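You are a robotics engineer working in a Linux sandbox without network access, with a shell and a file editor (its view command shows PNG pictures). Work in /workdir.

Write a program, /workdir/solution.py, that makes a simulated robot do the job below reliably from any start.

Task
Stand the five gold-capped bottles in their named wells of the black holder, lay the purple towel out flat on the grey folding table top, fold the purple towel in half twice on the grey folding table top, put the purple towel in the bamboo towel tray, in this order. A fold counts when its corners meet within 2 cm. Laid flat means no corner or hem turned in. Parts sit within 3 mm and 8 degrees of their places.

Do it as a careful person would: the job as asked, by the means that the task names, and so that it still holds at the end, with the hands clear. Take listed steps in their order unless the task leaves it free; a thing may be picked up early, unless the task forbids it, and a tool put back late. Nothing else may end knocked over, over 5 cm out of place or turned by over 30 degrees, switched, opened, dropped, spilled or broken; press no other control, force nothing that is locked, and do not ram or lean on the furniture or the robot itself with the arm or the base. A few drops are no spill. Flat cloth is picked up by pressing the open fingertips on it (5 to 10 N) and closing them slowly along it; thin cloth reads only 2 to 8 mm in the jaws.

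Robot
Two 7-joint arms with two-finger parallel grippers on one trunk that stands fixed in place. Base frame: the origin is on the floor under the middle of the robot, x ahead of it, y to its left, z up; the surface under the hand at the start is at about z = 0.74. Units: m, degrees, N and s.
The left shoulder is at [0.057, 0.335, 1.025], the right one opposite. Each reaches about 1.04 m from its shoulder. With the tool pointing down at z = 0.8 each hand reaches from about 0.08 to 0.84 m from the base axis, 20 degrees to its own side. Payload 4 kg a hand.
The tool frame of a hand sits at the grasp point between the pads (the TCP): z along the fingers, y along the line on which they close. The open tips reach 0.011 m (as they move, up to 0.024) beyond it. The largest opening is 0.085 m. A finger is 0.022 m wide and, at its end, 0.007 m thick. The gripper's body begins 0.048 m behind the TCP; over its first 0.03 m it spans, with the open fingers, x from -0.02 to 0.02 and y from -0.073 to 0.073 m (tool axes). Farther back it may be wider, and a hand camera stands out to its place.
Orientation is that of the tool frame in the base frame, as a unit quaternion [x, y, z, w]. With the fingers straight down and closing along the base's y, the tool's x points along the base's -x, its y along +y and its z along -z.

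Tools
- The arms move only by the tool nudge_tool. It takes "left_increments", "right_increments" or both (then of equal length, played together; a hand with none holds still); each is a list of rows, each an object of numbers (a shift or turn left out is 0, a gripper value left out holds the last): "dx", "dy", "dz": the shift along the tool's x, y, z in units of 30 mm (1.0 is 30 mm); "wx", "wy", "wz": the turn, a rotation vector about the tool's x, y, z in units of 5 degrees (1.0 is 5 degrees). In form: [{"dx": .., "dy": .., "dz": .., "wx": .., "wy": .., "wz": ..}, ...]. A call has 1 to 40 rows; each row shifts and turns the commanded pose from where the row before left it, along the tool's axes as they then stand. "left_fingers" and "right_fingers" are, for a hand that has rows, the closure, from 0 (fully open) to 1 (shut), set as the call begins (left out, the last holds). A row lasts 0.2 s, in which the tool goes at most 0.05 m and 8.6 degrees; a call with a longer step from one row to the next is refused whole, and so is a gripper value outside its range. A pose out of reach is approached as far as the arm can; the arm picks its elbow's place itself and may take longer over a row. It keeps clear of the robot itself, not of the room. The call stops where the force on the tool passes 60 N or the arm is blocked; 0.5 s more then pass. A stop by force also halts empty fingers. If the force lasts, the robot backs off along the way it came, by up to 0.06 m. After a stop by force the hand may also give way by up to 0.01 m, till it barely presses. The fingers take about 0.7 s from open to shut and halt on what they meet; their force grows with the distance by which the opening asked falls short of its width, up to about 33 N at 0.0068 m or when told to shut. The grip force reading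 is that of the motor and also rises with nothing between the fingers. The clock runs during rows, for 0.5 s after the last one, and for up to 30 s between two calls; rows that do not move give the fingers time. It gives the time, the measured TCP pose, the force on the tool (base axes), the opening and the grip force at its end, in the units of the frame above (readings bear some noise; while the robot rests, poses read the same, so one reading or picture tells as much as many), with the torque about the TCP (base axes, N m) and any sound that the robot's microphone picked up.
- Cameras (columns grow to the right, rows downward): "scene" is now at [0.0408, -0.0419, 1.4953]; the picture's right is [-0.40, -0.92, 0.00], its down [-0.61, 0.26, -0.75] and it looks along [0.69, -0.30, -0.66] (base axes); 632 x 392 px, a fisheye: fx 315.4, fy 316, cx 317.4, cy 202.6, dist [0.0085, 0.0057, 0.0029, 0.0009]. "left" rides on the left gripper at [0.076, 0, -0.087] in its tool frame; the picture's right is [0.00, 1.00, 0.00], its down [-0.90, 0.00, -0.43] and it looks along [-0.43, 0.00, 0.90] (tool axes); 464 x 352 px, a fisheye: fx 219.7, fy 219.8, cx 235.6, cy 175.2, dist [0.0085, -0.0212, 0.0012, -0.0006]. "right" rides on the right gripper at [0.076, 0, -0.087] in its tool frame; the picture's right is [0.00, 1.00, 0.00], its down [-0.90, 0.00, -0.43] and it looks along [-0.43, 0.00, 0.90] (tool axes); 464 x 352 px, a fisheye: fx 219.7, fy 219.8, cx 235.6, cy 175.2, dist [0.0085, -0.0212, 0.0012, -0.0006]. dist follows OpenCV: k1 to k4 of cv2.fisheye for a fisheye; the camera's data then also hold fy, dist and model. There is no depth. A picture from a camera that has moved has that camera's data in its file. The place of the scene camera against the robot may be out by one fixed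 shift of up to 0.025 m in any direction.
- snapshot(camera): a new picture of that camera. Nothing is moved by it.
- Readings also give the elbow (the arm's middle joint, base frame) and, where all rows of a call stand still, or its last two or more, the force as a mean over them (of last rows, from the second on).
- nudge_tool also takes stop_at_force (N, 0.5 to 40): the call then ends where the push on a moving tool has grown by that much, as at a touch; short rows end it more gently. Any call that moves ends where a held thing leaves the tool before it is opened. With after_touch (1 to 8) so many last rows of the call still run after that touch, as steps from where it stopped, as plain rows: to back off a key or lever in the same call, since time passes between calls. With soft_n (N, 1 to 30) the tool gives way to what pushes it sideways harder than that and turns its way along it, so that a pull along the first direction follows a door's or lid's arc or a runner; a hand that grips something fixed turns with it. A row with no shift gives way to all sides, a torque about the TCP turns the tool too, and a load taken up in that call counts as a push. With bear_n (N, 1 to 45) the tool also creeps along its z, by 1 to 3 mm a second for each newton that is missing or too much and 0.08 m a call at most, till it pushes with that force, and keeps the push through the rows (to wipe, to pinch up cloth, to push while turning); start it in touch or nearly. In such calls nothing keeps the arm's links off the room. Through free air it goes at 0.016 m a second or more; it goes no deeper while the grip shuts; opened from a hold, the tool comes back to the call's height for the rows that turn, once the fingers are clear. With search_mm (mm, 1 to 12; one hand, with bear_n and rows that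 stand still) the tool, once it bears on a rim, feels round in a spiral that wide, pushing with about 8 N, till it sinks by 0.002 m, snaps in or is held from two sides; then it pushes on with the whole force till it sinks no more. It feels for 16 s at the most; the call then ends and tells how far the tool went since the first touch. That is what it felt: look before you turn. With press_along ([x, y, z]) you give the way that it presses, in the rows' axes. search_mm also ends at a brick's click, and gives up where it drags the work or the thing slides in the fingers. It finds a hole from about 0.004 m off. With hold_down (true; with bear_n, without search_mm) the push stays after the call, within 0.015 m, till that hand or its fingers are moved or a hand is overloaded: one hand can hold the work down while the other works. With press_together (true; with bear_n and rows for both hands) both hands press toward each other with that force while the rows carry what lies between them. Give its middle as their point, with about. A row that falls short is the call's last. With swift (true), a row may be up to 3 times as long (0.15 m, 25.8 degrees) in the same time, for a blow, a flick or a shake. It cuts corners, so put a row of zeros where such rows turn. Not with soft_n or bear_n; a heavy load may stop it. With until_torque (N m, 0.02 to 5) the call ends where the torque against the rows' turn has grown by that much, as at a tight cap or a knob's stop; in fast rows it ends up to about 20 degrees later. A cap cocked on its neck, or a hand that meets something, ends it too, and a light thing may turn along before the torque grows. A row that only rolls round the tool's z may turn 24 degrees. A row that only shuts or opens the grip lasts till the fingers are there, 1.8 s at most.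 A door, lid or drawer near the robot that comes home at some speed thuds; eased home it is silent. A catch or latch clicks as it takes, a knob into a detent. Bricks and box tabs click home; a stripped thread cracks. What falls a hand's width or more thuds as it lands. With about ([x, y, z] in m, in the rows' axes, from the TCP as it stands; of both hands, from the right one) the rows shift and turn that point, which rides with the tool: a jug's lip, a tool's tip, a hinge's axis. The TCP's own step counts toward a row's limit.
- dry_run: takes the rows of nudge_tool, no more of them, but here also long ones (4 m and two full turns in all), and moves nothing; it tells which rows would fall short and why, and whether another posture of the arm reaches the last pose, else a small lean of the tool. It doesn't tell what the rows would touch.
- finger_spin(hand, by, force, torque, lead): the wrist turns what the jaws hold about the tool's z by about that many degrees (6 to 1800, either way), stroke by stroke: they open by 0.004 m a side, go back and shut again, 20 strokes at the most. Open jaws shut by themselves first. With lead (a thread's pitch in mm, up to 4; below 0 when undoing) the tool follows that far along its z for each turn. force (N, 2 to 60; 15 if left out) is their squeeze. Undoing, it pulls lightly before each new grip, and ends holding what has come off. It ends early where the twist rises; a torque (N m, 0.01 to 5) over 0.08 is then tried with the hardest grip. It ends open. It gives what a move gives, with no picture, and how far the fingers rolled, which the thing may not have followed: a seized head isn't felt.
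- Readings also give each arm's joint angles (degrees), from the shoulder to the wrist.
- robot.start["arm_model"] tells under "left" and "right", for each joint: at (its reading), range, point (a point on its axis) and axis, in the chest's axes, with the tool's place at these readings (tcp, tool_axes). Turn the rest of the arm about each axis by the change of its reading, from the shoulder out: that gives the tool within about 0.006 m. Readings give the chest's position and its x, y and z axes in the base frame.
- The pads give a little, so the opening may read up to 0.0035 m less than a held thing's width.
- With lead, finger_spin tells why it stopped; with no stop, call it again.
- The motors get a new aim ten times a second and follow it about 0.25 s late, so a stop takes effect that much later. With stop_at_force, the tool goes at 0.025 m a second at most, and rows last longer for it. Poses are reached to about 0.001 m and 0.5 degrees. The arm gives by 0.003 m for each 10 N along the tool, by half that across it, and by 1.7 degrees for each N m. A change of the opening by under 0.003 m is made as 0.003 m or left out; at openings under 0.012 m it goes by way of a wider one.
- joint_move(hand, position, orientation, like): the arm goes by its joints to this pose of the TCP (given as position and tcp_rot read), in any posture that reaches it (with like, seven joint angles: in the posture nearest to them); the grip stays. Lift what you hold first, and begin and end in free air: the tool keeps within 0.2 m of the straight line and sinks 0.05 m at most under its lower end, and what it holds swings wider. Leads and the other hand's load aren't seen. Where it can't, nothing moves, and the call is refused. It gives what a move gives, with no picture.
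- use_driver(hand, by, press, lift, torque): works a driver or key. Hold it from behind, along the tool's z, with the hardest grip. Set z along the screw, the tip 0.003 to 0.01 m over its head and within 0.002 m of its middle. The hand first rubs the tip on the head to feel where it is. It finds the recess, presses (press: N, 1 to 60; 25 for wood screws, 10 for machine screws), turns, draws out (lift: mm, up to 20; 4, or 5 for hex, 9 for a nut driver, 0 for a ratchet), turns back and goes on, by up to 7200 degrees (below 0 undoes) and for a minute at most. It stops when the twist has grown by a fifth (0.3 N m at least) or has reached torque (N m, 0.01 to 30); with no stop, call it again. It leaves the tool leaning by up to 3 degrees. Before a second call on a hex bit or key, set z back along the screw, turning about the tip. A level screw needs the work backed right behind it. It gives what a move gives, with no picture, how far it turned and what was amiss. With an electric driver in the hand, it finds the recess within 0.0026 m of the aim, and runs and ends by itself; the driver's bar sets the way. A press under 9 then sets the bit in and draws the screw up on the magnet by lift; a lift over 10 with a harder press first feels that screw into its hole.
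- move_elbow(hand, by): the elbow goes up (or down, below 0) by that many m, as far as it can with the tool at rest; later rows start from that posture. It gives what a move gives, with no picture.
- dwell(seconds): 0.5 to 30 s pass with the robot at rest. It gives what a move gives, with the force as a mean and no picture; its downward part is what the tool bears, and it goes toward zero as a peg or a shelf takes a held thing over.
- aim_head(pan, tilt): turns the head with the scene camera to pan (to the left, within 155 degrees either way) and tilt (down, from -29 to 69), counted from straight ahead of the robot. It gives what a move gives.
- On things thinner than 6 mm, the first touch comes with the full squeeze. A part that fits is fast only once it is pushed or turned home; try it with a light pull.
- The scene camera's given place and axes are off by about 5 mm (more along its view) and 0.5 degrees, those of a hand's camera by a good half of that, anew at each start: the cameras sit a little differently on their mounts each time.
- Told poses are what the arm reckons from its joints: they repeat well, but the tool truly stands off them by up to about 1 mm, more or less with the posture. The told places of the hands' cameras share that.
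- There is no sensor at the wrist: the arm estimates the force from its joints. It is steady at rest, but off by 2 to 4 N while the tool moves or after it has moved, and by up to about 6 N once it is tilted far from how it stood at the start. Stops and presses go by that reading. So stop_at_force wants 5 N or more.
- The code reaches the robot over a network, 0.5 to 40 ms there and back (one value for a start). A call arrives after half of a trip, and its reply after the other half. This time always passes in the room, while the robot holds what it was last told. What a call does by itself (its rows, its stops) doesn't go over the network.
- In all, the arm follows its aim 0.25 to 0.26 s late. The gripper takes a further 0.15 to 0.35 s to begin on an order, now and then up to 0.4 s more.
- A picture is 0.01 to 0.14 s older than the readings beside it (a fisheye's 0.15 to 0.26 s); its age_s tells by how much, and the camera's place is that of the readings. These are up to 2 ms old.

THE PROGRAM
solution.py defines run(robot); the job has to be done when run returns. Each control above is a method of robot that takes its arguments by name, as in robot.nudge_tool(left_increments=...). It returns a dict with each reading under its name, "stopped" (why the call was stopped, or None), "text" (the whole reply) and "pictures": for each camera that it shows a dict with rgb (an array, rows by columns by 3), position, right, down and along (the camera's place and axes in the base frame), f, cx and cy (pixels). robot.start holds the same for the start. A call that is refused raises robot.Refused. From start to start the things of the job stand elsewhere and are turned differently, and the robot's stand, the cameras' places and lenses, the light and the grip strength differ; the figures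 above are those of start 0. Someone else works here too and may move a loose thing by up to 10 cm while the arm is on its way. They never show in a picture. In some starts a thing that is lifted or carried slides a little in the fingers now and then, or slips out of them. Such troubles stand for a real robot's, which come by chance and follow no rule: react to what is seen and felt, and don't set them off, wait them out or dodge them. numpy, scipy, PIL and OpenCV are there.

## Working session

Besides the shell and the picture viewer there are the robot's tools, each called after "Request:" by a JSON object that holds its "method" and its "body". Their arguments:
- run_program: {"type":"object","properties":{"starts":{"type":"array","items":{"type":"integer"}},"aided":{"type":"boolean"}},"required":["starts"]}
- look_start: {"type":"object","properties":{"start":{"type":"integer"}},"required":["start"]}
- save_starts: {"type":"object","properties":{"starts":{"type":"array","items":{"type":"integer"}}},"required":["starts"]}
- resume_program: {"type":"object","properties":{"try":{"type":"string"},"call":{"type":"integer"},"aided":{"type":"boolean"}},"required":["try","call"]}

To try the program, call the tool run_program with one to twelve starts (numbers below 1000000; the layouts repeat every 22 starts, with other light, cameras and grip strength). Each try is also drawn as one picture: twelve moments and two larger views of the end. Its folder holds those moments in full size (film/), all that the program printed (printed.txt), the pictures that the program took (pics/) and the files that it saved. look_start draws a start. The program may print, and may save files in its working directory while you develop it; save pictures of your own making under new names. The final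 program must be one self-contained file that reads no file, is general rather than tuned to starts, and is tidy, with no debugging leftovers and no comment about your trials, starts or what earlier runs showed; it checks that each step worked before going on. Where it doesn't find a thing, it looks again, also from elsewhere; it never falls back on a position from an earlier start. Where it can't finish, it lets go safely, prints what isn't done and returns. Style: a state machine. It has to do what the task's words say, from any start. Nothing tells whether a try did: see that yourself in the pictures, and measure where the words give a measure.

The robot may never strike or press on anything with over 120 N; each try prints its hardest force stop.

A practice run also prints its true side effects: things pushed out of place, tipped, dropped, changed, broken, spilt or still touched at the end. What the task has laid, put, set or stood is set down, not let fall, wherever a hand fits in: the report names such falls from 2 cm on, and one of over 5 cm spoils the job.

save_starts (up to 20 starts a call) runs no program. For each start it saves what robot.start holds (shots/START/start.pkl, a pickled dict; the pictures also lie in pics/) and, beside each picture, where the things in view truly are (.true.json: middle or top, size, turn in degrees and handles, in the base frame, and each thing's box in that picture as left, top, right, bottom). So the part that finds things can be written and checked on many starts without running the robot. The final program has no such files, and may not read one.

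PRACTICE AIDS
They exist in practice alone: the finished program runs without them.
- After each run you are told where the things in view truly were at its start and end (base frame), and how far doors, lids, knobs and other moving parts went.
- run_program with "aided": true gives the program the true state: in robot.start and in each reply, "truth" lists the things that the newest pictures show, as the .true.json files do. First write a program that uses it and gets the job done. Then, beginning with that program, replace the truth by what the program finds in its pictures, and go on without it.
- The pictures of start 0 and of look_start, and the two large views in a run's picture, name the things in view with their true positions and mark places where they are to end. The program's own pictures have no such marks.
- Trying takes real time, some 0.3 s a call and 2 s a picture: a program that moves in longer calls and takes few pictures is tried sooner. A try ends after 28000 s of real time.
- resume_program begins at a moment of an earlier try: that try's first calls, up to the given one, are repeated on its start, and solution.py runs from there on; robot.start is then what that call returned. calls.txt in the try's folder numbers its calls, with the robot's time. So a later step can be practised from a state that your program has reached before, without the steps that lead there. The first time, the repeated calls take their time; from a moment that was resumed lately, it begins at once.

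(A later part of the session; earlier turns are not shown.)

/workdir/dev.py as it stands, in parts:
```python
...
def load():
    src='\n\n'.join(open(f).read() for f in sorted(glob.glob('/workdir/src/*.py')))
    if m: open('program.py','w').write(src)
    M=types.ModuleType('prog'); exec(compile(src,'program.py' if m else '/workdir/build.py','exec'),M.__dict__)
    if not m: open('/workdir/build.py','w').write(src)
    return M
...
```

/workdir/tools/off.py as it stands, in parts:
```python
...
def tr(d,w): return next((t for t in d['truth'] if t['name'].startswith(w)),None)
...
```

```bash
cd /workdir; cat src/b_things.py src/c_bottles.py
```

```text
# ---------------------------------------------------------------------------------------------
# Finding the table, the tray and the holder
# ---------------------------------------------------------------------------------------------

def match_box(grid, signal, size, yaws, band):
    """The box whose inner rim stands out most from its surroundings, and by how much."""
    patch = Grid((0, 0), (2 * int(norm(np.broadcast_to(size, 2) / 2 + band) / grid.cell) + 1) * grid.cell,
                 grid.cell)
    found = []
    for yaw in yaws:
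        distance = Box((0, 0), yaw, size).distance(patch.points)
        inside, outside = (distance <= 0) & (distance > -band), (distance > 0) & (distance < band)
        score = cv2.filter2D(signal.astype(np.float32), -1,
                             inside / inside.sum() - outside / outside.sum(),
                             borderType=cv2.BORDER_CONSTANT)
        found.append((Box(grid.best(score), yaw, size), score.max()))
    return max(found, key=lambda match: match[1])


def find_table(view):
    """The top is the large area of even grey in front of the robot."""
    view.balance(Box((0.6, -0.2), 0.0, (0.4, 0.7)))
    grid = Grid((0.65, 0.0), (1.5, 2.8), 0.008)
    grey = view.sample(view.like_table(), grid.points, TABLE_Z) > 0.5
    signal = ndimage.binary_fill_holes(ndimage.binary_closing(grey, iterations=2))
    table, contrast = match_box(grid, signal, TABLE_SIZE, np.arange(-8, 9), 0.04)
    return table if contrast > 0.5 else None


def find_tray(view, table):
    grid = Grid(table.centre, table.size + 0.04, 0.003)
    wood = (view.likeness(BAMBOO, 16) > 0.55) & (view.likeness(BAMBOO, 16) < 2.2)
    signal = view.sample(wood, grid.points, TRAY_RIM_Z) * (table.distance(grid.points) < 0.01)
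    tray, contrast = match_box(grid, signal, TRAY_SIZE, np.arange(-45, 45, 3), 0.03)
    return tray if contrast > 0.5 else None


def free_room(view, table, ignored=False):
    """A grid on the table, and how far each of its points is from any thing and from the edge."""
    grid = Grid(table.centre, table.size + 0.04, 0.005)
    free = view.sample(view.like_table() | ignored, grid.points, TABLE_Z) > 0.5
    free = ~ndimage.binary_opening(~free, iterations=2) & (table.distance(grid.points) < 0)
    return grid, ndimage.distance_transform_cdt(free) * grid.cell


def darkness(view):
    return (1.0 - view.colour.max(-1)).clip(0.0, 0.6)


def find_holder(view, table):
    """The holder roughly, turned so that its labels lie toward its own -x."""
    grid = Grid(table.centre, table.size, 0.003)
    seen = view.sample(view.image.max(-1) > 12, grid.points, HOLDER_TOP_Z) > 0.5
    signal = view.sample(darkness(view), grid.points, HOLDER_TOP_Z) * seen
    signal *= table.distance(view.hits(view.rays(at_height(grid.points, HOLDER_TOP_Z)), TABLE_Z)) < 0
    size = HOLDER_SIZE - (LABEL_WIDTH, 0)
    dark, contrast = match_box(grid, signal, size, np.arange(-90, 90, 3), 0.012)
    if contrast < 0.12:
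        return None
    options = [Box(dark.place((-side * LABEL_WIDTH / 2, 0)), dark.yaw + 90 * (1 - side), HOLDER_SIZE)
               for side in (1, -1)]
    return max(options, key=lambda holder: norm(label_tints(view, holder)).sum())


def well_centre(holder, index):
    return holder.place((0.0, (index - 2) * WELL_PITCH))


def label_tints(view, holder):
    patch = Grid(((LABEL_WIDTH - HOLDER_SIZE[0]) / 2, 0), (0.008, 0.028), 0.002).points
    spots = [well_centre(holder, index) + turned(patch, holder.yaw) for index in range(5)]
    return np.array([np.median(view.sample(view.tint, spot, HOLDER_TOP_Z), (0, 1)) for spot in spots])


def read_labels(view, holder):
    """The index of each bottle's well, or None where the labels' colours do not fit."""
    misfit = norm(np.array(list(BOTTLE_TINTS.values()))[:, None] - label_tints(view, holder))
    bottles, wells = optimize.linear_sum_assignment(misfit)
    return dict(zip(BOTTLE_TINTS, wells)) if np.median(misfit[bottles, wells]) < 0.2 else None


def holder_edges(view, holder, reach):
    """Rays to the rim of the holder's dark part, with their levels and the model's sides."""
    near, far, end = LABEL_WIDTH - HOLDER_SIZE[0] / 2, HOLDER_SIZE[0] / 2, HOLDER_SIZE[1] / 2
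    lengthwise, across = np.linspace(-0.11, 0.11, 45), np.linspace(-0.011, 0.029, 21)
    sides = [((1, 0), far, lengthwise), ((-1, 0), -near, lengthwise),
             ((0, 1), end, across), ((0, -1), end, across)]
    offsets = np.arange(-reach, reach, 0.00025)
    signal, found = darkness(view), []
    for normal, distance, along in sides:
        normal = np.array(normal, float)
        wall_shows = holder.local(view.position) @ normal > distance and normal[0] >= 0
        z = TABLE_Z if wall_shows else HOLDER_TOP_Z
        local = along[:, None, None] * abs(normal[::-1]) + (distance + offsets)[:, None] * normal
        points = holder.place(local)
        fall = -ndimage.gaussian_filter1d(view.sample(signal, points, z), 3, order=1)
        for row, index in enumerate(fall.argmax(1)):
            if fall[row, index] > 0.008 and 0 < index < len(offsets) - 1:
                found.append([*view.rays(at_height(points[row, index], z)), z, *normal, distance])
    return np.array(found).reshape(-1, 7)


def fit_holder(views, holder, mount, calibrate=False):
    """The holder's exact place, and with calibrate the camera's mount. None where it isn't there."""
    for reach in (0.009, 0.004, 0.0025):
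        edges = [holder_edges(place_camera(view, mount), holder, reach) for view in views]

        def misfit(values):
            box = Box(values[:2], np.degrees(values[2]), HOLDER_SIZE)
            change = values[3:] if calibrate else mount
            gaps = [(box.local(View(view.picture, change).hits(edge[:, :3], edge[:, 3]))
                     * edge[:, 4:6]).sum(1) - edge[:, 6] for view, edge in zip(views, edges)]
            prior = values[3:] * (0.01, 0.01, 0.005, 0.02, 0.02, 0.02)[:len(values) - 3]
            return np.concatenate(gaps + [prior] * 100)

        if min(map(len, edges)) < 40:
            return None, mount
        guess = [*holder.centre, np.radians(holder.yaw), *(mount if calibrate else ())]
        fit = optimize.least_squares(misfit, guess, loss="cauchy", f_scale=reach / 5, x_scale=0.001)
        holder = Box(fit.x[:2], np.degrees(fit.x[2]), HOLDER_SIZE)
        mount = fit.x[3:] if calibrate else mount
    fits = np.sum(abs(fit.fun[:sum(map(len, edges))]) < 0.001) > 55 * len(views)
    return (holder if fits else None), mount


def place_camera(view, mount):
    """The same view with another correction of the camera's mount."""
    moved = copy.copy(view)
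    View.__init__(moved, view.picture, mount)
    return moved
# ---------------------------------------------------------------------------------------------
# Finding the bottles
# ---------------------------------------------------------------------------------------------

class Bottle:
    """Where a bottle is: the middle of its body, and its yaw or the heading of its cap."""

    def __init__(self, centre, yaw, foot_z=TABLE_Z, lying=False):
        self.centre, self.yaw, self.foot_z, self.lying = np.array(centre), yaw, foot_z, lying

    def solids(self):
        """The corner points of the body, as far as it is not sunk in a well, and of the cap."""
        half, bevel = BOTTLE_WIDTH / 2, 0.0015
        rim = np.concatenate([turned([[half, half - bevel], [half - bevel, half]], 90 * quarter)
                              for quarter in range(4)])
        ring = direction(np.arange(0, 360, 22.5)) * CAP_RADIUS
        sunk = HOLDER_TOP_Z - self.foot_z if self.foot_z == WELL_FLOOR_Z else 0.003
        solids = []
        body = [(rim, sunk), (rim, BODY_HEIGHT - 0.002), (rim * 0.88, BODY_HEIGHT)]
        for levels in (body, [(ring, BODY_HEIGHT), (ring, BOTTLE_HEIGHT - 0.001)]):
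            points = np.concatenate([at_height(outline, level) for outline, level in levels])
            if self.lying:
                points = points[:, ::-1] + (-BODY_HEIGHT / 2, 0.0, half)
            solids.append(at_height(self.centre + turned(points[:, :2], self.yaw),
                                    self.foot_z + points[:, 2]))
        return solids

    def distance(self, points):
        """How far points lie from the bottle's axis, seen from above."""
        length = (-BODY_HEIGHT / 2 + 0.01, BOTTLE_HEIGHT - BODY_HEIGHT / 2 - 0.01)
        along = ((points - self.centre) @ direction(self.yaw)).clip(*length) * self.lying
        return norm(points - self.centre - along[..., None] * direction(self.yaw))


class BottleFinder:
    """Fits the outline of a bottle to the pixels of its colour in one view."""

    ZOOM = 3

    def __init__(self, view, table, holder):
        self.view, self.table, self.holder = view, table, holder
        rays = view.pixel_rays()
        self.over_table = table.distance(view.hits(rays, TABLE_Z)) < 0.0
        labels = Box(holder.place(((LABEL_WIDTH - HOLDER_SIZE[0]) / 2, 0)), holder.yaw,
                     (LABEL_WIDTH, HOLDER_SIZE[1]))
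        self.on_labels = np.min([labels.distance(view.hits(rays, z))
                                 for z in np.linspace(TABLE_Z, HOLDER_TOP_Z, 4)], 0) < 0.003
        self.rays = rays

    def evidence(self, name):
        """From -1 to 1: how much each pixel looks like the body of this bottle."""
        view, tint = self.view, BOTTLE_TINTS[name]
        if name == "white":
            soft = cv2.GaussianBlur(view.tint, (0, 0), 0.8)
            warm = np.maximum(soft @ tint / (tint @ tint), view.brightness / 0.4)
            likeness = warm * (norm(soft) < 0.17) * (view.brightness > -0.6)
        else:
            likeness = view.likeness(tint) * (view.brightness > -1.6)
        if name == "pink":
            likeness = np.minimum(likeness, 4.0 - 2.0 * likeness)
        evidence = (2 * likeness - 1).clip(-1, 1)
        unsure = self.on_labels | (~self.over_table if name in ("white", "pink") else False)
        return np.where(unsure, evidence.clip(-1, 0), evidence)

    def gold(self, name):
        """The same for its cap, which is yellower than the body that it mirrors, and gleams."""
        yellow = max(BOTTLE_TINTS[name][1], 0.0) / 2 - self.view.tint[..., 1]
        gold = np.minimum(yellow / 0.15 - 1, -self.evidence(name))
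        return np.maximum(gold, np.where(self.view.colour.max(-1) > 1.35, 0.2, -1)).clip(-1, 1)

    def fit(self, name, guesses):
        """The bottle that fits best near the guesses, and how well, or None where none is."""
        middle = self.view.pixels(at_height(guesses[0].centre, guesses[0].foot_z + 0.03))
        corner, side = np.round(middle) - 70, 141
        maps = [cv2.resize(cv2.getRectSubPix(image.astype(np.float32), (side, side), tuple(corner + 70)),
                           None, fx=self.ZOOM, fy=self.ZOOM)
                for image in (self.evidence(name), self.gold(name))]

        def parts(bottle):
            canvas = np.zeros(maps[0].shape, np.uint8)
            for value, solid in enumerate(bottle.solids(), 1):
                pixels = (self.view.pixels(solid) - corner + 0.5) * self.ZOOM - 0.5
                cv2.fillConvexPoly(canvas, cv2.convexHull(np.int32(pixels * 16)), value, shift=4)
            return [image[canvas == value] for value, image in enumerate(maps, 1)]

        def varied(guess, step):
            return Bottle(guess.centre + step[:2] * 0.003, guess.yaw + step[2] * 15,
                          guess.foot_z, guess.lying)

        def cost(bottle):
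            body, cap = parts(bottle)
            return -(body.sum() + 0.7 * cap.sum())

        def refined(guess, tolerance):
            simplex = np.vstack([np.zeros(3), np.eye(3)]) * tolerance * 10
            result = optimize.minimize(lambda step: cost(varied(guess, step)), np.zeros(3),
                                       method="Nelder-Mead",
                                       options=dict(initial_simplex=simplex, xatol=tolerance, fatol=1e9))
            return varied(guess, result.x)

        best = min((refined(guess, 0.15) for guess in sorted(guesses, key=cost)[:4]), key=cost)
        best = refined(best, 0.03)
        best.match = [part.sum() / max(np.count_nonzero(part), 0.6 * part.size, 1)
                      for part in parts(best)]
        return best if min(best.match) > 0.25 else None

    def near(self, name, bottle):
        """The bottle measured anew, or None if it is no longer about there."""
        guesses = [Bottle(bottle.centre, bottle.yaw + turn, bottle.foot_z, bottle.lying)
                   for turn in (0, -20, 20)]
        found = self.fit(name, guesses)
        return found if found and norm(found.centre - bottle.centre) < 0.015 else None

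    def search(self, name):
        """The bottle, standing or lying anywhere on the table in this view, or None."""
        evidence = self.evidence(name)
        labels, count = ndimage.label(ndimage.binary_opening(evidence > 0.2, np.ones((3, 3))))
        beside_gold = ndimage.maximum_filter(ndimage.minimum_filter(self.gold(name), 3), 9) > 0.5
        blobs = []
        for index in range(1, count + 1):
            blob = labels == index
            spots = self.view.hits(self.rays[blob], TABLE_Z + 0.025)
            if self.table.distance(spots.mean(0)) < 0.02 and beside_gold[blob].any():
                blobs.append((evidence[blob].sum(), spots.mean(0)))
        found = []
        for _, spot in sorted(blobs, key=lambda blob: -blob[0])[:3]:
            away = unit(spot - self.view.position[:2]) * 0.004
            on_holder = self.holder.distance(spot) < 0
            for foot_z in (HOLDER_TOP_Z, WELL_FLOOR_Z) if on_holder else (TABLE_Z,):
                found.append(self.fit(name, [Bottle(spot + away, yaw, foot_z) for yaw in (0, 30, 60)]))
            foot_z = HOLDER_TOP_Z if on_holder else TABLE_Z
            found.append(self.fit(name, [Bottle(spot, yaw, foot_z, True) for yaw in range(0, 360, 20)]))
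        return max(filter(None, found), key=lambda bottle: sum(bottle.match), default=None)
```

```bash
cd /workdir; cat lib1.py; ls runs | tail -30; cat runs/024_start131/log.txt | cut -c1-260 | head -90
```

```text
import numpy as np, cv2, json, pickle, time, os, re
from scipy.spatial.transform import Rotation as Rot
LOG=open('log.txt','a')
def rnd(x):
    if isinstance(x,(np.ndarray,float,np.floating)): return np.round(x,4).tolist()
    return x
def log(*a): print(*map(rnd,a),file=LOG,flush=True)
m=re.search(r'start(\d+)',os.getcwd()); START=int(m.group(1)) if m else 0
A=lambda *a: np.array(a,float)
Z=A(0,0,1); TZ=0.74
H=('left','right'); SIDE={'left':1,'right':-1}
SH={'left':A(0.057,0.335,1.025),'right':A(0.057,-0.335,1.025)}
DOWN=Rot.from_quat([0,1,0,0])
def hd(a): return A(np.cos(np.radians(a)),np.sin(np.radians(a)))
def ang(v): return float(np.degrees(np.arctan2(v[1],v[0])))
def unit(v): return v/np.linalg.norm(v)
def P(xy,z,yaw,lean=(0,0)): return A(xy[0],xy[1],z,yaw,lean[0],lean[1])
def rot(q): return Rot.from_rotvec([q[5],-q[4],0],degrees=True)*Rot.from_euler('z',q[3],degrees=True)*DOWN
def unrot(p,R,near):
    z=R.apply(Z); a=np.degrees(np.arccos(np.clip(-z[2],-1,1))); l=z[:2]/max(1e-9,np.linalg.norm(z[:2]))*a
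    y=(Rot.from_rotvec([l[1],-l[0],0],degrees=True).inv()*R*DOWN.inv()).as_rotvec(degrees=True)[2]
    return A(*p,near+(y-near+180)%360-180,*l)
def ext(w): return float(np.interp(w,[0,.008,.017,.025,.034,.042,.0512,.0685,.0853],[.0237,.0242,.0242,.0239,.023,.0222,.0208,.0168,.0107]))
def clo(w): return float(np.clip(1-w/0.0853,0,1))
def tipdrop(q,w):
    R=rot(q); return max(-R.apply([sx*0.011,sy*(w/2+0.004),ext(w)])[2] for sx in(-1,1) for sy in(-1,1))
def tip(xy,z,yaw,lean=(0,0),w=0.0):
    """pose whose fingertip middle is at xy,z"""
    q=P(xy,z,yaw,lean); q[:3]-=rot(q).apply([0,0,ext(w)]); return q
def reach(h,q):
    z=rot(q).apply(Z); W=q[:3]-0.3095*z; v=W-SH[h]; d=np.linalg.norm(v)
    if d>0.734: return d,180
    a=np.arccos((0.3143**2+d*d-0.4208**2)/(2*0.3143*d)); up=unit(Z-v*(v[2]/d/d))
    fore=v/d*np.cos(a)-up*np.sin(a)
    return d,np.degrees(np.arccos(fore@z))
def easy(h,q):
    q=q.copy(); u=unit((q[:3]-SH[h])[:2])
    for i in range(60):
        d,b=reach(h,q)
        if d<0.27: q[4:]-=u*1.5; continue
        if d<0.705 and b<102: break
        q[4:]+=u*1.5
    return q
class Bot:
    def __init__(s,robot,yaws=(0,0)):
        s.r=robot; s.last=robot.start; s.n=0; s.truth=robot.start.get('truth'); s.t0=time.time()
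        s.cmd={h:A(0,0,0,y,0,0) for h,y in zip(H,yaws)}
        for h in H:
            j=s.last[h+'_joint angles']
            if yaws==(0,0): s.cmd[h][3]=SIDE[h]*(150-j[6])
        s.sync()
    def meas(s,h):
        return unrot(np.array(s.last[h+'_position'],float),Rot.from_quat(s.last[h+'_tcp_rot']),s.cmd[h][3])
    def sync(s,*hs):
        for h in hs or H: s.cmd[h]=s.meas(h)
    def rows(s,q,poses):
        out=[]
        for n in poses:
            R=rot(q); d=R.inv().apply(n[:3]-q[:3])/0.03; w=(R.inv()*rot(n)).as_rotvec(degrees=True)/5
            out.append(dict(zip(('dx','dy','dz','wx','wy','wz'),map(float,[*d,*w])))); q=n
        return out
    def move(s,step=0.045,astep=8,fingers={},hold=0,auto=False,**kw):
        W={}
        for h in H:
            if h in kw:
                w=kw.pop(h); W[h]=[s.cmd[h]]+(w if isinstance(w,list) else [w])
        n=np.max([[max(1,np.ceil(max(np.linalg.norm((b-a)[:3])/step,(abs((b-a)[3])+np.linalg.norm((b-a)[4:]))/astep))) for a,b in zip(w,w[1:])] for w in W.values()],0).astype(int)
        Q={h:[a+(b-a)*i/k for a,b,k in zip(w,w[1:],n) for i in range(1,k+1)]+[w[-1]]*hold for h,w in W.items()}
        N=len(next(iter(Q.values())))
        for i in range(0,N,40):
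            a={h+'_increments':s.rows(s.cmd[h],p[i:i+40]) for h,p in Q.items()}
            for h,f in fingers.items(): a[h+'_fingers']=f
            s.last=s.r.nudge_tool(**a,**kw); s.n+=1
            for h,p in Q.items(): s.cmd[h]=p[i:i+40][-1].copy()
            short=[l for l in s.last['text'].split('\n') if 'short' in l]
            if s.last['stopped'] or short:
                if 'stop_at_force' not in kw or short: log('STOP',s.last['stopped'],short)
                s.sync(*Q); break
        for h in Q:
            e=np.linalg.norm((s.meas(h)-s.cmd[h])[:3])
            if e>0.008: log('  off',h,e,s.cmd[h],s.meas(h),s.last[h+'_joint angles'])
        return s.last
    def grip(s,fingers,n=1,**kw):
        a={}
        for h,f in fingers.items(): a[h+'_increments']=[{'dx':0}]*n; a[h+'_fingers']=f
        s.last=s.r.nudge_tool(**a,**kw); s.n+=1
        if s.last['stopped']: log('STOP',s.last['stopped'])
        return s.last
    def rel(s,**kw):
        s.move(**{k:(s.cmd[k]+np.pad(v,(0,6-len(v))) if k in H else v) for k,v in kw.items()})
    def snap(s,cam,name=None):
        r=s.r.snapshot(camera=cam); s.n+=1
        p=r['pictures'][cam]; s.truth=s.last['truth']=r.get('truth')
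        name=f'p{s.n:03d}_{name or cam}'
        pickle.dump({'pic':p,'truth':r.get('truth'),'r':{k:v for k,v in s.last.items() if k not in('pictures','truth')}},open(name+'.pkl','wb'))
        cv2.imwrite(name+'.png',p['rgb'][...,::-1])
        return p
    def head(s,pan,tilt):
        s.last=s.r.aim_head(pan=float(pan),tilt=float(tilt)); s.n+=1
    def thing(s,name):
        for t in s.last.get('truth') or s.truth or []:
            if t['name']==name: return t
    def towel(s,tag='',o=A(0,0,0)):
        t=s.thing('purple towel')
        if not t: log(tag,'no towel'); return
        c=np.array(t['own_corners'])
        log(f'[{s.n}]',tag,'towel',np.round((c-o)*1000).astype(int).tolist(),'top',t['top_z'],'open',t['lies_open'],{k:v for k,v in t.items() if k not in('name','corners','box','own_corners','centre','top_z','lies_open')} or '')
        return c
    def show(s,h,tag=''):
        l=s.last
        log(f'[{s.n} t={l["t"]} real={time.time()-s.t0:.0f}]',tag,h,l[h+'_position'],'F',l[h+'_force'],'w',l[h+'_grip_width'],l[h+'_grip_force'],'q',[round(x) for x in l[h+'_joint angles']])
    def pinch(s,G,w=0.045,f=7,above=0.06,lift=0.02,z=TZ):
        """G: hand -> (xy,yaw,lean)"""
        Q={}
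        for h,(xy,yaw,lean) in G.items():
            q=tip(xy,z,yaw,lean,w); q[2]=z+tipdrop(q,w)+0.006; Q[h]=q
        up=A(0,0,1,0,0,0)
        s.move(**{h:[q+up*max(above,s.cmd[h][2]-q[2]-0.1),q+up*above*0.5,q] for h,q in Q.items()},fingers={h:clo(w) for h in G})
        s.grip({h:clo(w) for h in G},4,bear_n=f)
        s.grip({h:1 for h in G},4,bear_n=f)
        s.rel(**{h:Z*lift for h in G},step=0.01,hold=1); s.sync(*G)
        log(f'[{s.n}] pinch',{h:s.last[h+'_grip_width'] for h in G})
def arc(p0,p1,hgt,z1,yaw0,yaw1,lean0,lean1,n=8,z0=0.01):
    out=[]
    for i in range(1,n+1):
        s=(1-np.cos(np.pi*i/n))/2
        out.append(tip(p0+(p1-p0)*s,TZ+z0+(z1-z0)*s+hgt*np.sin(np.pi*i/n),yaw0+(yaw1-yaw0)*s,lean0+(lean1-lean0)*s))
    return out
def tipof(q): return q[:3]+rot(q).apply([0,0,0.024])
def near_yaw(a,ref): return ref+((a+90-ref+90)%180-90)
mm=lambda v: np.round(np.array(v)*1000).astype(int).tolist()
013_start1
014_start1
015_start1
016_start1
017_start1
018_start1
019_start1
020_start1
021_start1
022_start0
023_start110
023_start111
023_start112
023_start113
023_start114
023_start115
023_start116
023_start117
023_start118
023_start119
023_start120
023_start131
024_start111
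024_start116
024_start120
024_start121
024_start122
024_start123
024_start124
024_start131
[0 t=0 real=0] > survey 
[3 t=6 real=14] > calibrate 
   holder [0.1, -0.2] -0.1185 
[13 t=22 real=46] > check_wells 
   holder [0.3, -0.4] -0.0865 ['white', 'red', 'pink', 'blue', 'green']
[15 t=28 real=58] > find_bottles 
[17 t=33 real=68] > pick_bottle pink
   truth [[0.476, 0.141, 0.777], 0.0, 0] seen [0.4753, 0.1411] 0 tcp [0.4757, 0.1406, 0.7927] w 0.0279
[22 t=42 real=84] > insert_bottle pink
[28] STOP stopped in row 6 (left hand): the force on the tool changed by as much as was asked; the commanded pose now lies on the row's line, as far along as the tool got []
   truth [[0.568, 0.06, 0.784], -1.0, 0] seen [0.4753, 0.1411] 0 tcp [0.5713, 0.0633, 0.8485] w 0.0401
[31 t=66 real=145] > check_wells pink
   holder [-0.0, -1.0] -0.8831 ['white', 'red', 'blue', 'green']
[33 t=70 real=155] > find_bottles pink
[35 t=74 real=165] > pick_bottle red
   truth [[0.438, 0.084, 0.777], 81.0, 0] seen [0.4373, 0.0802] 82 tcp [0.4395, 0.0834, 0.7861] w 0.0279
[40 t=86 real=186] > insert_bottle red
[46] STOP stopped in row 5 (left hand): the force on the tool changed by as much as was asked; the commanded pose now lies on the row's line, as far along as the tool got []
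[47] STOP stopped in row 5 (left hand): it sank and bears again, or is held from two sides; the commanded pose is now the measured one []
   truth [[0.567, 0.015, 0.784], -1.0, 0] seen [0.4373, 0.0802] 82 tcp [0.5671, 0.0128, 0.7963] w 0.0279
PRINT insert_bottle: stopped in row 5 (left hand): it sank and bears again, or is held from two sides; the commanded pose is now the measured one
[47 t=101 real=218] > recover red
[51] STOP stopped in row 7 (left hand): the force on the tool changed by as much as was asked; the commanded pose now lies on the row's line, as far along as the tool got []
[54 t=114 real=239] > check_wells red
   holder [0.4, -0.6] -1.092 ['white', 'red', 'blue', 'green']
[56 t=118 real=249] > find_bottles red
[66 t=134 real=276] > pick_bottle green
   truth [[0.364, 0.113, 0.777], 176.0, 0] seen [0.3638, 0.1125] -4 tcp [0.364, 0.1123, 0.7926] w 0.0279
[71 t=144 real=290] > insert_bottle green
[77] STOP stopped in row 5 (left hand): the force on the tool changed by as much as was asked; the commanded pose now lies on the row's line, as far along as the tool got []
   truth [[0.57, 0.152, 0.784], 89.0, 0] seen [0.3638, 0.1125] -4 tcp [0.5707, 0.1501, 0.8532] w 0.0401
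[80 t=172 real=356] > check_wells green
   holder [0.5, -1.0] -1.8358 ['white', 'red', 'blue']
[82 t=176 real=364] > find_bottles green
[90 t=189 real=388] > pick_bottle white
   truth [[0.311, 0.18, 0.777], 20.0, 0] seen [0.3106, 0.1794] 20 tcp [0.3113, 0.1788, 0.7865] w 0.0279
[95 t=199 real=403] > insert_bottle white
   truth [[0.565, -0.031, 0.784], -2.0, 0] seen [0.3106, 0.1794] 20 tcp [0.5646, -0.0322, 0.849] w 0.0401
[105 t=214 real=427] > check_wells white
   holder [0.6, -1.0] -1.7214 ['red', 'blue']
[107 t=218 real=433] > find_bottles white
[115 t=231 real=451] > pick_bottle blue
   truth [[0.268, 0.122, 0.777], 160.0, 0] seen [0.2683, 0.1232] 70 tcp [0.2687, 0.1217, 0.7867] w 0.0279
[120 t=240 real=461] > insert_bottle blue
[126] STOP stopped in row 4 (left hand): the force on the tool changed by as much as was asked; the commanded pose now lies on the row's line, as far along as the tool got []
   truth [[0.576, 0.113, 0.792], 128.0, 42] seen [0.2683, 0.1232] 70 tcp [0.5752, 0.1094, 0.825] w 0.0163
PRINT insert_bottle: the blue bottle did not go into its well
[127 t=265 real=496] > recover blue
[129 t=267 real=500] > check_wells blue
   holder [0.5, -0.8] -4.0972 ['red', 'blue']
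[131 t=272 real=505] > find_bottles blue
[141 t=288 real=525] > pick_bottle red
   truth [[0.333, -0.319, 0.777], 0.0, 0] seen [0.3343, -0.3184] 0 tcp [0.3325, -0.3189, 0.7851] w 0.0279
[146 t=297 real=535] > insert_bottle red
[152] STOP stopped in row 3 (left hand): the force on the tool changed by as much as was asked; the commanded pose now lies on the row's line, as far along as the tool got []
[153] STOP stopped in row 5 (left hand): it sank and bears again, or is held from two sides; the commanded pose is now the measured one []
   truth [[0.569, 0.031, 0.783], -5.0, 41] seen [0.3343, -0.3184] 0 tcp [0.5693, 0.0254, 0.8149] w 0.0279
PRINT insert_bottle: stopped in row 5 (left hand): it sank and bears again, or is held from two sides; the commanded pose is now the measured one
[153 t=311 real=563] > recover red
[157] STOP stopped in row 3 (left hand): the force on the tool changed by as much as was asked; the commanded pose now lies on the row's line, as far along as the tool got []
[160 t=322 real=581] > check_wells red
   holder [0.2, -0.8] -4.0937 ['red', 'blue']
[162 t=327 real=587] > find_bottles red
[166 t=336 real=601] > pick_up_fallen blue
[171] STOP stopped in row 7 (left hand): the force on the tool changed by as much as was asked; the commanded pose now lies on the row's line, as far along as the tool got []
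[175] STOP stopped in row 3 (left hand): the force on the tool changed by as much as was asked; the commanded pose now lies on the row's line, as far along as the tool got []
   truth [[0.317, -0.311, 0.782], -113.0, 90] seen [0.3335, -0.3195] 195 tcp [0.3306, -0.3156, 0.8729] w 0.0459
[177 t=357 real=632] > find_bottles blue
[185 t=372 real=651] > pick_up_fallen red
   truth [[0.336, -0.297, 0.754], -5.0, 90] seen [0.5077, -0.0667] 228 tcp [0.5073, -0.0658, 0.85] w 0.0459
PRINT pick_up_fallen: the red bottle is not where it was seen
[187 t=378 real=658] > recover red
[189 t=380 real=660] > check_wells red
   holder [-0.1, -0.2] -4.1674 ['red', 'blue']
[195 t=389 real=675] > find_bottles red
[199 t=396 real=687] > pick_bottle red
   truth [[0.336, -0.297, 0.754], -5.0, 90] seen [0.5358, -0.0236] -3 tcp [0.5355, -0.0232, 0.8567] w 0.0459
PRINT pick_bottle: the red bottle is not where it was seen
[201 t=400 real=694] > recover red
[203 t=402 real=696] > check_wells red
   holder [-0.3, -0.3] -4.1748 ['red', 'blue']
[205 t=405 real=701] > find_bottles red
[211 t=414 real=720] > pick_up_fallen blue
   truth [[0.317, -0.311, 0.782], -113.0, 90] seen [0.3191, -0.334] 71 tcp [0.3185, -0.3338, 0.8486] w 0.0459
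PRINT pick_up_fallen: the blue bottle is not where it was seen
[213 t=418 real=728] > recover blue
[215 t=420 real=732] > check_wells blue
   holder [-0.1, -0.2] -4.1873 ['red', 'blue']
[217 t=426 real=742] > find_bottles blue
[227 t=444 real=777] > pick_up_fallen blue
```

```bash
cd /workdir; ls runs/024_start111; sed -n 1,70p runs/024_start111/calls.txt | cut -c1-250
```

```text
calls.txt
film
film.png
log.txt
p003_survey_scene.pkl
p005_calibrate_left.pkl
p007_calibrate_left.pkl
p009_calibrate_left.pkl
p011_calibrate_left.pkl
p013_calibrate_left.pkl
p015_check_wells_left.pkl
p017_find_bottles_left.pkl
p019_pick_bottle_left.pkl
p025_insert_bottle_left.pkl
p032_check_wells_left.pkl
p034_find_bottles_left.pkl
p036_pick_bottle_left.pkl
p042_insert_bottle_left.pkl
p049_check_wells_left.pkl
p051_find_bottles_left.pkl
p053_pick_bottle_left.pkl
p059_insert_bottle_left.pkl
p066_check_wells_left.pkl
p068_find_bottles_left.pkl
p070_pick_bottle_left.pkl
p076_insert_bottle_left.pkl
p083_check_wells_left.pkl
p085_find_bottles_left.pkl
p087_pick_bottle_left.pkl
p093_insert_bottle_left.pkl
p100_check_wells_left.pkl
pics
printed.txt
program.py
solution.py
1 4.5 s nudge_tool
2 5.7 s aim_head
3 5.7 s snapshot
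4 9.2 s nudge_tool
5 9.2 s snapshot
6 11.8 s nudge_tool
7 11.8 s snapshot
8 13.9 s nudge_tool
9 13.9 s snapshot
10 18.0 s nudge_tool
11 18.0 s snapshot
12 21.8 s nudge_tool
13 21.8 s snapshot
14 28.1 s nudge_tool
15 28.1 s snapshot
16 32.6 s nudge_tool
17 32.6 s snapshot
18 37.2 s nudge_tool
19 37.2 s snapshot
20 38.1 s nudge_tool
21 40.9 s nudge_tool
22 42.7 s nudge_tool
23 44.0 s nudge_tool
24 45.5 s nudge_tool
25 45.5 s snapshot
26 46.5 s nudge_tool
27 47.4 s nudge_tool
28 49.1 s nudge_tool
29 50.2 s nudge_tool
30 51.4 s nudge_tool
31 55.3 s nudge_tool
32 55.3 s snapshot
33 59.6 s nudge_tool
34 59.6 s snapshot
35 64.3 s nudge_tool
36 64.4 s snapshot
37 65.2 s nudge_tool
38 68.1 s nudge_tool
39 69.7 s nudge_tool
40 71.0 s nudge_tool
41 72.7 s nudge_tool
42 72.7 s snapshot
43 73.9 s nudge_tool
44 74.8 s nudge_tool
45 76.5 s nudge_tool
46 77.6 s nudge_tool
47 78.7 s nudge_tool
48 82.6 s nudge_tool
49 82.6 s snapshot
50 86.9 s nudge_tool
51 86.9 s snapshot
52 92.8 s nudge_tool
53 92.8 s snapshot
54 93.7 s nudge_tool
55 96.5 s nudge_tool
56 97.8 s nudge_tool
57 99.2 s nudge_tool
58 102.1 s nudge_tool
59 102.1 s snapshot
60 103.4 s nudge_tool
61 104.3 s nudge_tool
62 106.0 s nudge_tool
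63 107.1 s nudge_tool
64 108.2 s nudge_tool
65 112.1 s nudge_tool
66 112.1 s snapshot
67 116.3 s nudge_tool
68 116.3 s snapshot
69 121.8 s nudge_tool
70 121.8 s snapshot
```

```bash
cd /workdir; cat tools/off.py; cat > tools/s1.py <<'E'
from off import *
import glob,pickle,numpy as np
from scipy.spatial.transform import Rotation as Rot
for d in sorted(glob.glob('/workdir/runs/023_start*')):
    out=[]
    for f in sorted(glob.glob(d+'/p*_over*.pkl')):
        D=pickle.load(open(f,'rb')); c=f.split('/')[-1].split('_')[1]
        t=tr(D,c); r=D['r']
        R=Rot.from_quat(r['left_tcp_rot'])
        out.append(f"{c}:{np.round(R.inv().apply(np.array(t['centre'])-r['left_position'])*1000).astype(int).tolist()},t{t['tilt']}")
    print(d[-3:],*out)
E
cd tools; python s1.py; grep -h -i "left the tool" -r ../runs/023_start116/log.txt ../runs/023_start120/log.txt; cat ../runs/024_start12[23]/log.txt | cut -c1-170 | grep -v '^\[.*> \(find\|check\)' | head -80
```

```text
import sys; sys.path.insert(0,'/workdir')
from dev import *
M=load(); globals().update({k:v for k,v in M.__dict__.items() if not k.startswith('__')})
def tr(d,w): return next((t for t in d['truth'] if t['name'].startswith(w)),None)
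def ld(pat): return pickle.load(open(sorted(glob.glob(pat))[0],'rb'))
110 white:[0, 1, 15],t0 pink:[1, 1, 15],t0
111 blue:[-1, -1, 16],t0
112 pink:[0, 1, 15],t0 green:[0, 1, 16],t1
113 white:[0, 1, 15],t0 blue:[1, 0, 14],t0
114 red:[0, 0, 16],t0 green:[1, 0, 15],t0
115 white:[0, 0, 14],t0 pink:[1, 0, 13],t0
116 red:[1, 0, 18],t0
117 green:[-2, -1, 19],t1
118 blue:[-1, 0, 14],t0
119 red:[-1, 0, 14],t0 green:[0, 0, 15],t0
120 pink:[-1, 0, 15],t0
131 red:[-1, 0, 15],t0 blue:[-1, 0, 16],t0
[43] STOP stopped in row 7 (left hand): the held thing left the tool; the commanded pose is now the measured one []
setback stopped in row 7 (left hand): the held thing left the tool; the commanded pose is now the measured one {'name': 'blue primer bottle', 'centre': [0.571, 0.334, 0.755], 'size': [0.028, 0.028, 0.074], 'yaw': 37.0, 'tilt': 90, 'foot_top_z': [0.74, 0.769]}
[22] STOP stopped in row 4 (left hand): the held thing left the tool; the commanded pose is now the measured one []
setback stopped in row 4 (left hand): the held thing left the tool; the commanded pose is now the measured one {'name': 'white top coat bottle', 'centre': [0.547, 0.423, 0.756], 'size': [0.028, 0.028, 0.074], 'yaw': 49.0, 'tilt': 90, 'foot_top_z': [0.741, 0.771]}
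[0 t=0 real=0] > survey 
[3 t=6 real=14] > calibrate 
   holder [0.6, -0.6] 0.0532 
   holder [0.6, -1.0] 0.0166 ['white', 'red', 'pink', 'blue', 'green']
[17 t=33 real=70] > pick_bottle white
   truth [[0.535, 0.303, 0.777], 138.0, 0] seen [0.5362, 0.3029] 48 tcp [0.5358, 0.3022, 0.791] w 0.0281
[22 t=43 real=87] > insert_bottle white
   truth [[0.62, 0.16, 0.784], 91.0, 0] seen [0.5362, 0.3029] 48 tcp [0.621, 0.16, 0.8519] w 0.0399
   holder [0.9, -0.5] -0.0486 ['red', 'pink', 'blue', 'green']
[34 t=62 real=129] > pick_bottle red
   truth [[0.509, 0.378, 0.777], 176.0, 0] seen [0.5091, 0.3793] 85 tcp [0.5093, 0.3781, 0.79] w 0.0281
[39 t=72 real=148] > insert_bottle red
[45] STOP stopped in row 6 (left hand): the force on the tool changed by as much as was asked; the commanded pose now lies on the row's line, as far along as the tool got
   truth [[0.615, 0.213, 0.784], 90.0, 0] seen [0.5091, 0.3793] 85 tcp [0.615, 0.2201, 0.8468] w 0.0399
   holder [1.2, -0.4] 0.2391 ['pink', 'blue', 'green']
[52 t=106 real=224] > pick_bottle pink
   truth [[0.461, 0.358, 0.777], -128.0, 0] seen [0.4599, 0.3554] 52 tcp [0.4592, 0.3601, 0.7864] w 0.0281
[57 t=117 real=236] > insert_bottle pink
   truth [[0.615, 0.259, 0.784], 180.0, 0] seen [0.4599, 0.3554] 52 tcp [0.6147, 0.2633, 0.8465] w 0.0399
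   holder [1.2, -0.1] 0.257 ['blue', 'green']
[69 t=134 real=265] > pick_bottle green
   truth [[0.397, 0.307, 0.777], -28.0, 0] seen [0.3956, 0.304] 61 tcp [0.395, 0.3084, 0.7861] w 0.0281
[74 t=144 real=279] > insert_bottle green
   truth [[0.614, 0.351, 0.784], -89.0, 0] seen [0.3956, 0.304] 61 tcp [0.6148, 0.3537, 0.8465] w 0.0399
   holder [1.2, -0.5] 0.2887 ['blue']
[86 t=162 real=313] > pick_bottle blue
   truth [[0.357, 0.378, 0.777], -93.0, 0] seen [0.3573, 0.3729] 86 tcp [0.3565, 0.3773, 0.7862] w 0.0281
[91 t=172 real=325] > insert_bottle blue
   truth [[0.614, 0.305, 0.784], -180.0, 0] seen [0.3573, 0.3729] 86 tcp [0.6146, 0.3076, 0.847] w 0.0399
   holder [1.0, -0.7] 0.3004 []
[101 t=187 real=356] > look_at_towel blue
[101 t=187 real=356] > finish blue
PRINT Not done: towel laid flat; first fold; second fold; towel in the tray
[0 t=0 real=0] > survey 
[3 t=6 real=14] > calibrate 
   holder [0.2, -0.4] -0.0185 
   holder [0.4, -0.6] -0.034 ['white', 'red', 'pink', 'blue', 'green']
[17 t=33 real=72] > pick_bottle red
   truth [[0.615, 0.398, 0.777], 86.0, 0] seen [0.616, 0.3982] 85 tcp [0.6154, 0.3976, 0.7916] w 0.0285
[22 t=43 real=89] > insert_bottle red
   truth [[0.72, 0.256, 0.784], 90.0, 0] seen [0.616, 0.3982] 85 tcp [0.7195, 0.2556, 0.8516] w 0.0403
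   holder [0.5, 0.1] -0.0329 ['white', 'pink', 'blue', 'green']
[34 t=61 real=130] > pick_bottle white
   truth [[0.592, 0.33, 0.777], -82.0, 0] seen [0.5933, 0.33] 9 tcp [0.5922, 0.329, 0.7912] w 0.0282
[39 t=71 real=147] > insert_bottle white
   truth [[0.72, 0.211, 0.784], -90.0, 0] seen [0.5933, 0.33] 9 tcp [0.7196, 0.2103, 0.851] w 0.04
   holder [0.4, -0.7] -0.0557 ['pink', 'blue', 'green']
[51 t=89 real=187] > pick_bottle blue
   truth [[0.527, 0.389, 0.777], 150.0, 0] seen [0.5276, 0.3893] 59 tcp [0.5265, 0.389, 0.7906] w 0.0282
[56 t=99 real=201] > insert_bottle blue
   truth [[0.72, 0.347, 0.784], 90.0, 0] seen [0.5276, 0.3893] 59 tcp [0.7195, 0.3462, 0.8512] w 0.0403
   holder [0.3, -0.6] -0.0263 ['pink', 'green']
[68 t=117 real=234] > pick_bottle green
   truth [[0.451, 0.36, 0.777], -4.0, 0] seen [0.4515, 0.3608] 86 tcp [0.4501, 0.3598, 0.7902] w 0.0282
[73 t=128 real=250] > insert_bottle green
   truth [[0.719, 0.393, 0.784], -90.0, 0] seen [0.4515, 0.3608] 86 tcp [0.719, 0.3925, 0.8512] w 0.04
   holder [0.0, -0.4] 0.0326 ['pink']
[85 t=147 real=283] > pick_bottle pink
   truth [[0.405, 0.355, 0.777], -7.0, 0] seen [0.4055, 0.3553] -6 tcp [0.404, 0.3549, 0.7892] w 0.0282
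[90 t=157 real=297] > insert_bottle pink
   truth [[0.719, 0.301, 0.784], -90.0, 0] seen [0.4055, 0.3553] -6 tcp [0.719, 0.3014, 0.8508] w 0.04
   holder [0.4, -0.5] -0.0244 []
[100 t=172 real=328] > look_at_towel pink
[100 t=172 real=328] > finish pink
PRINT Not done: towel laid flat; first fold; second fold; towel in the tray
```

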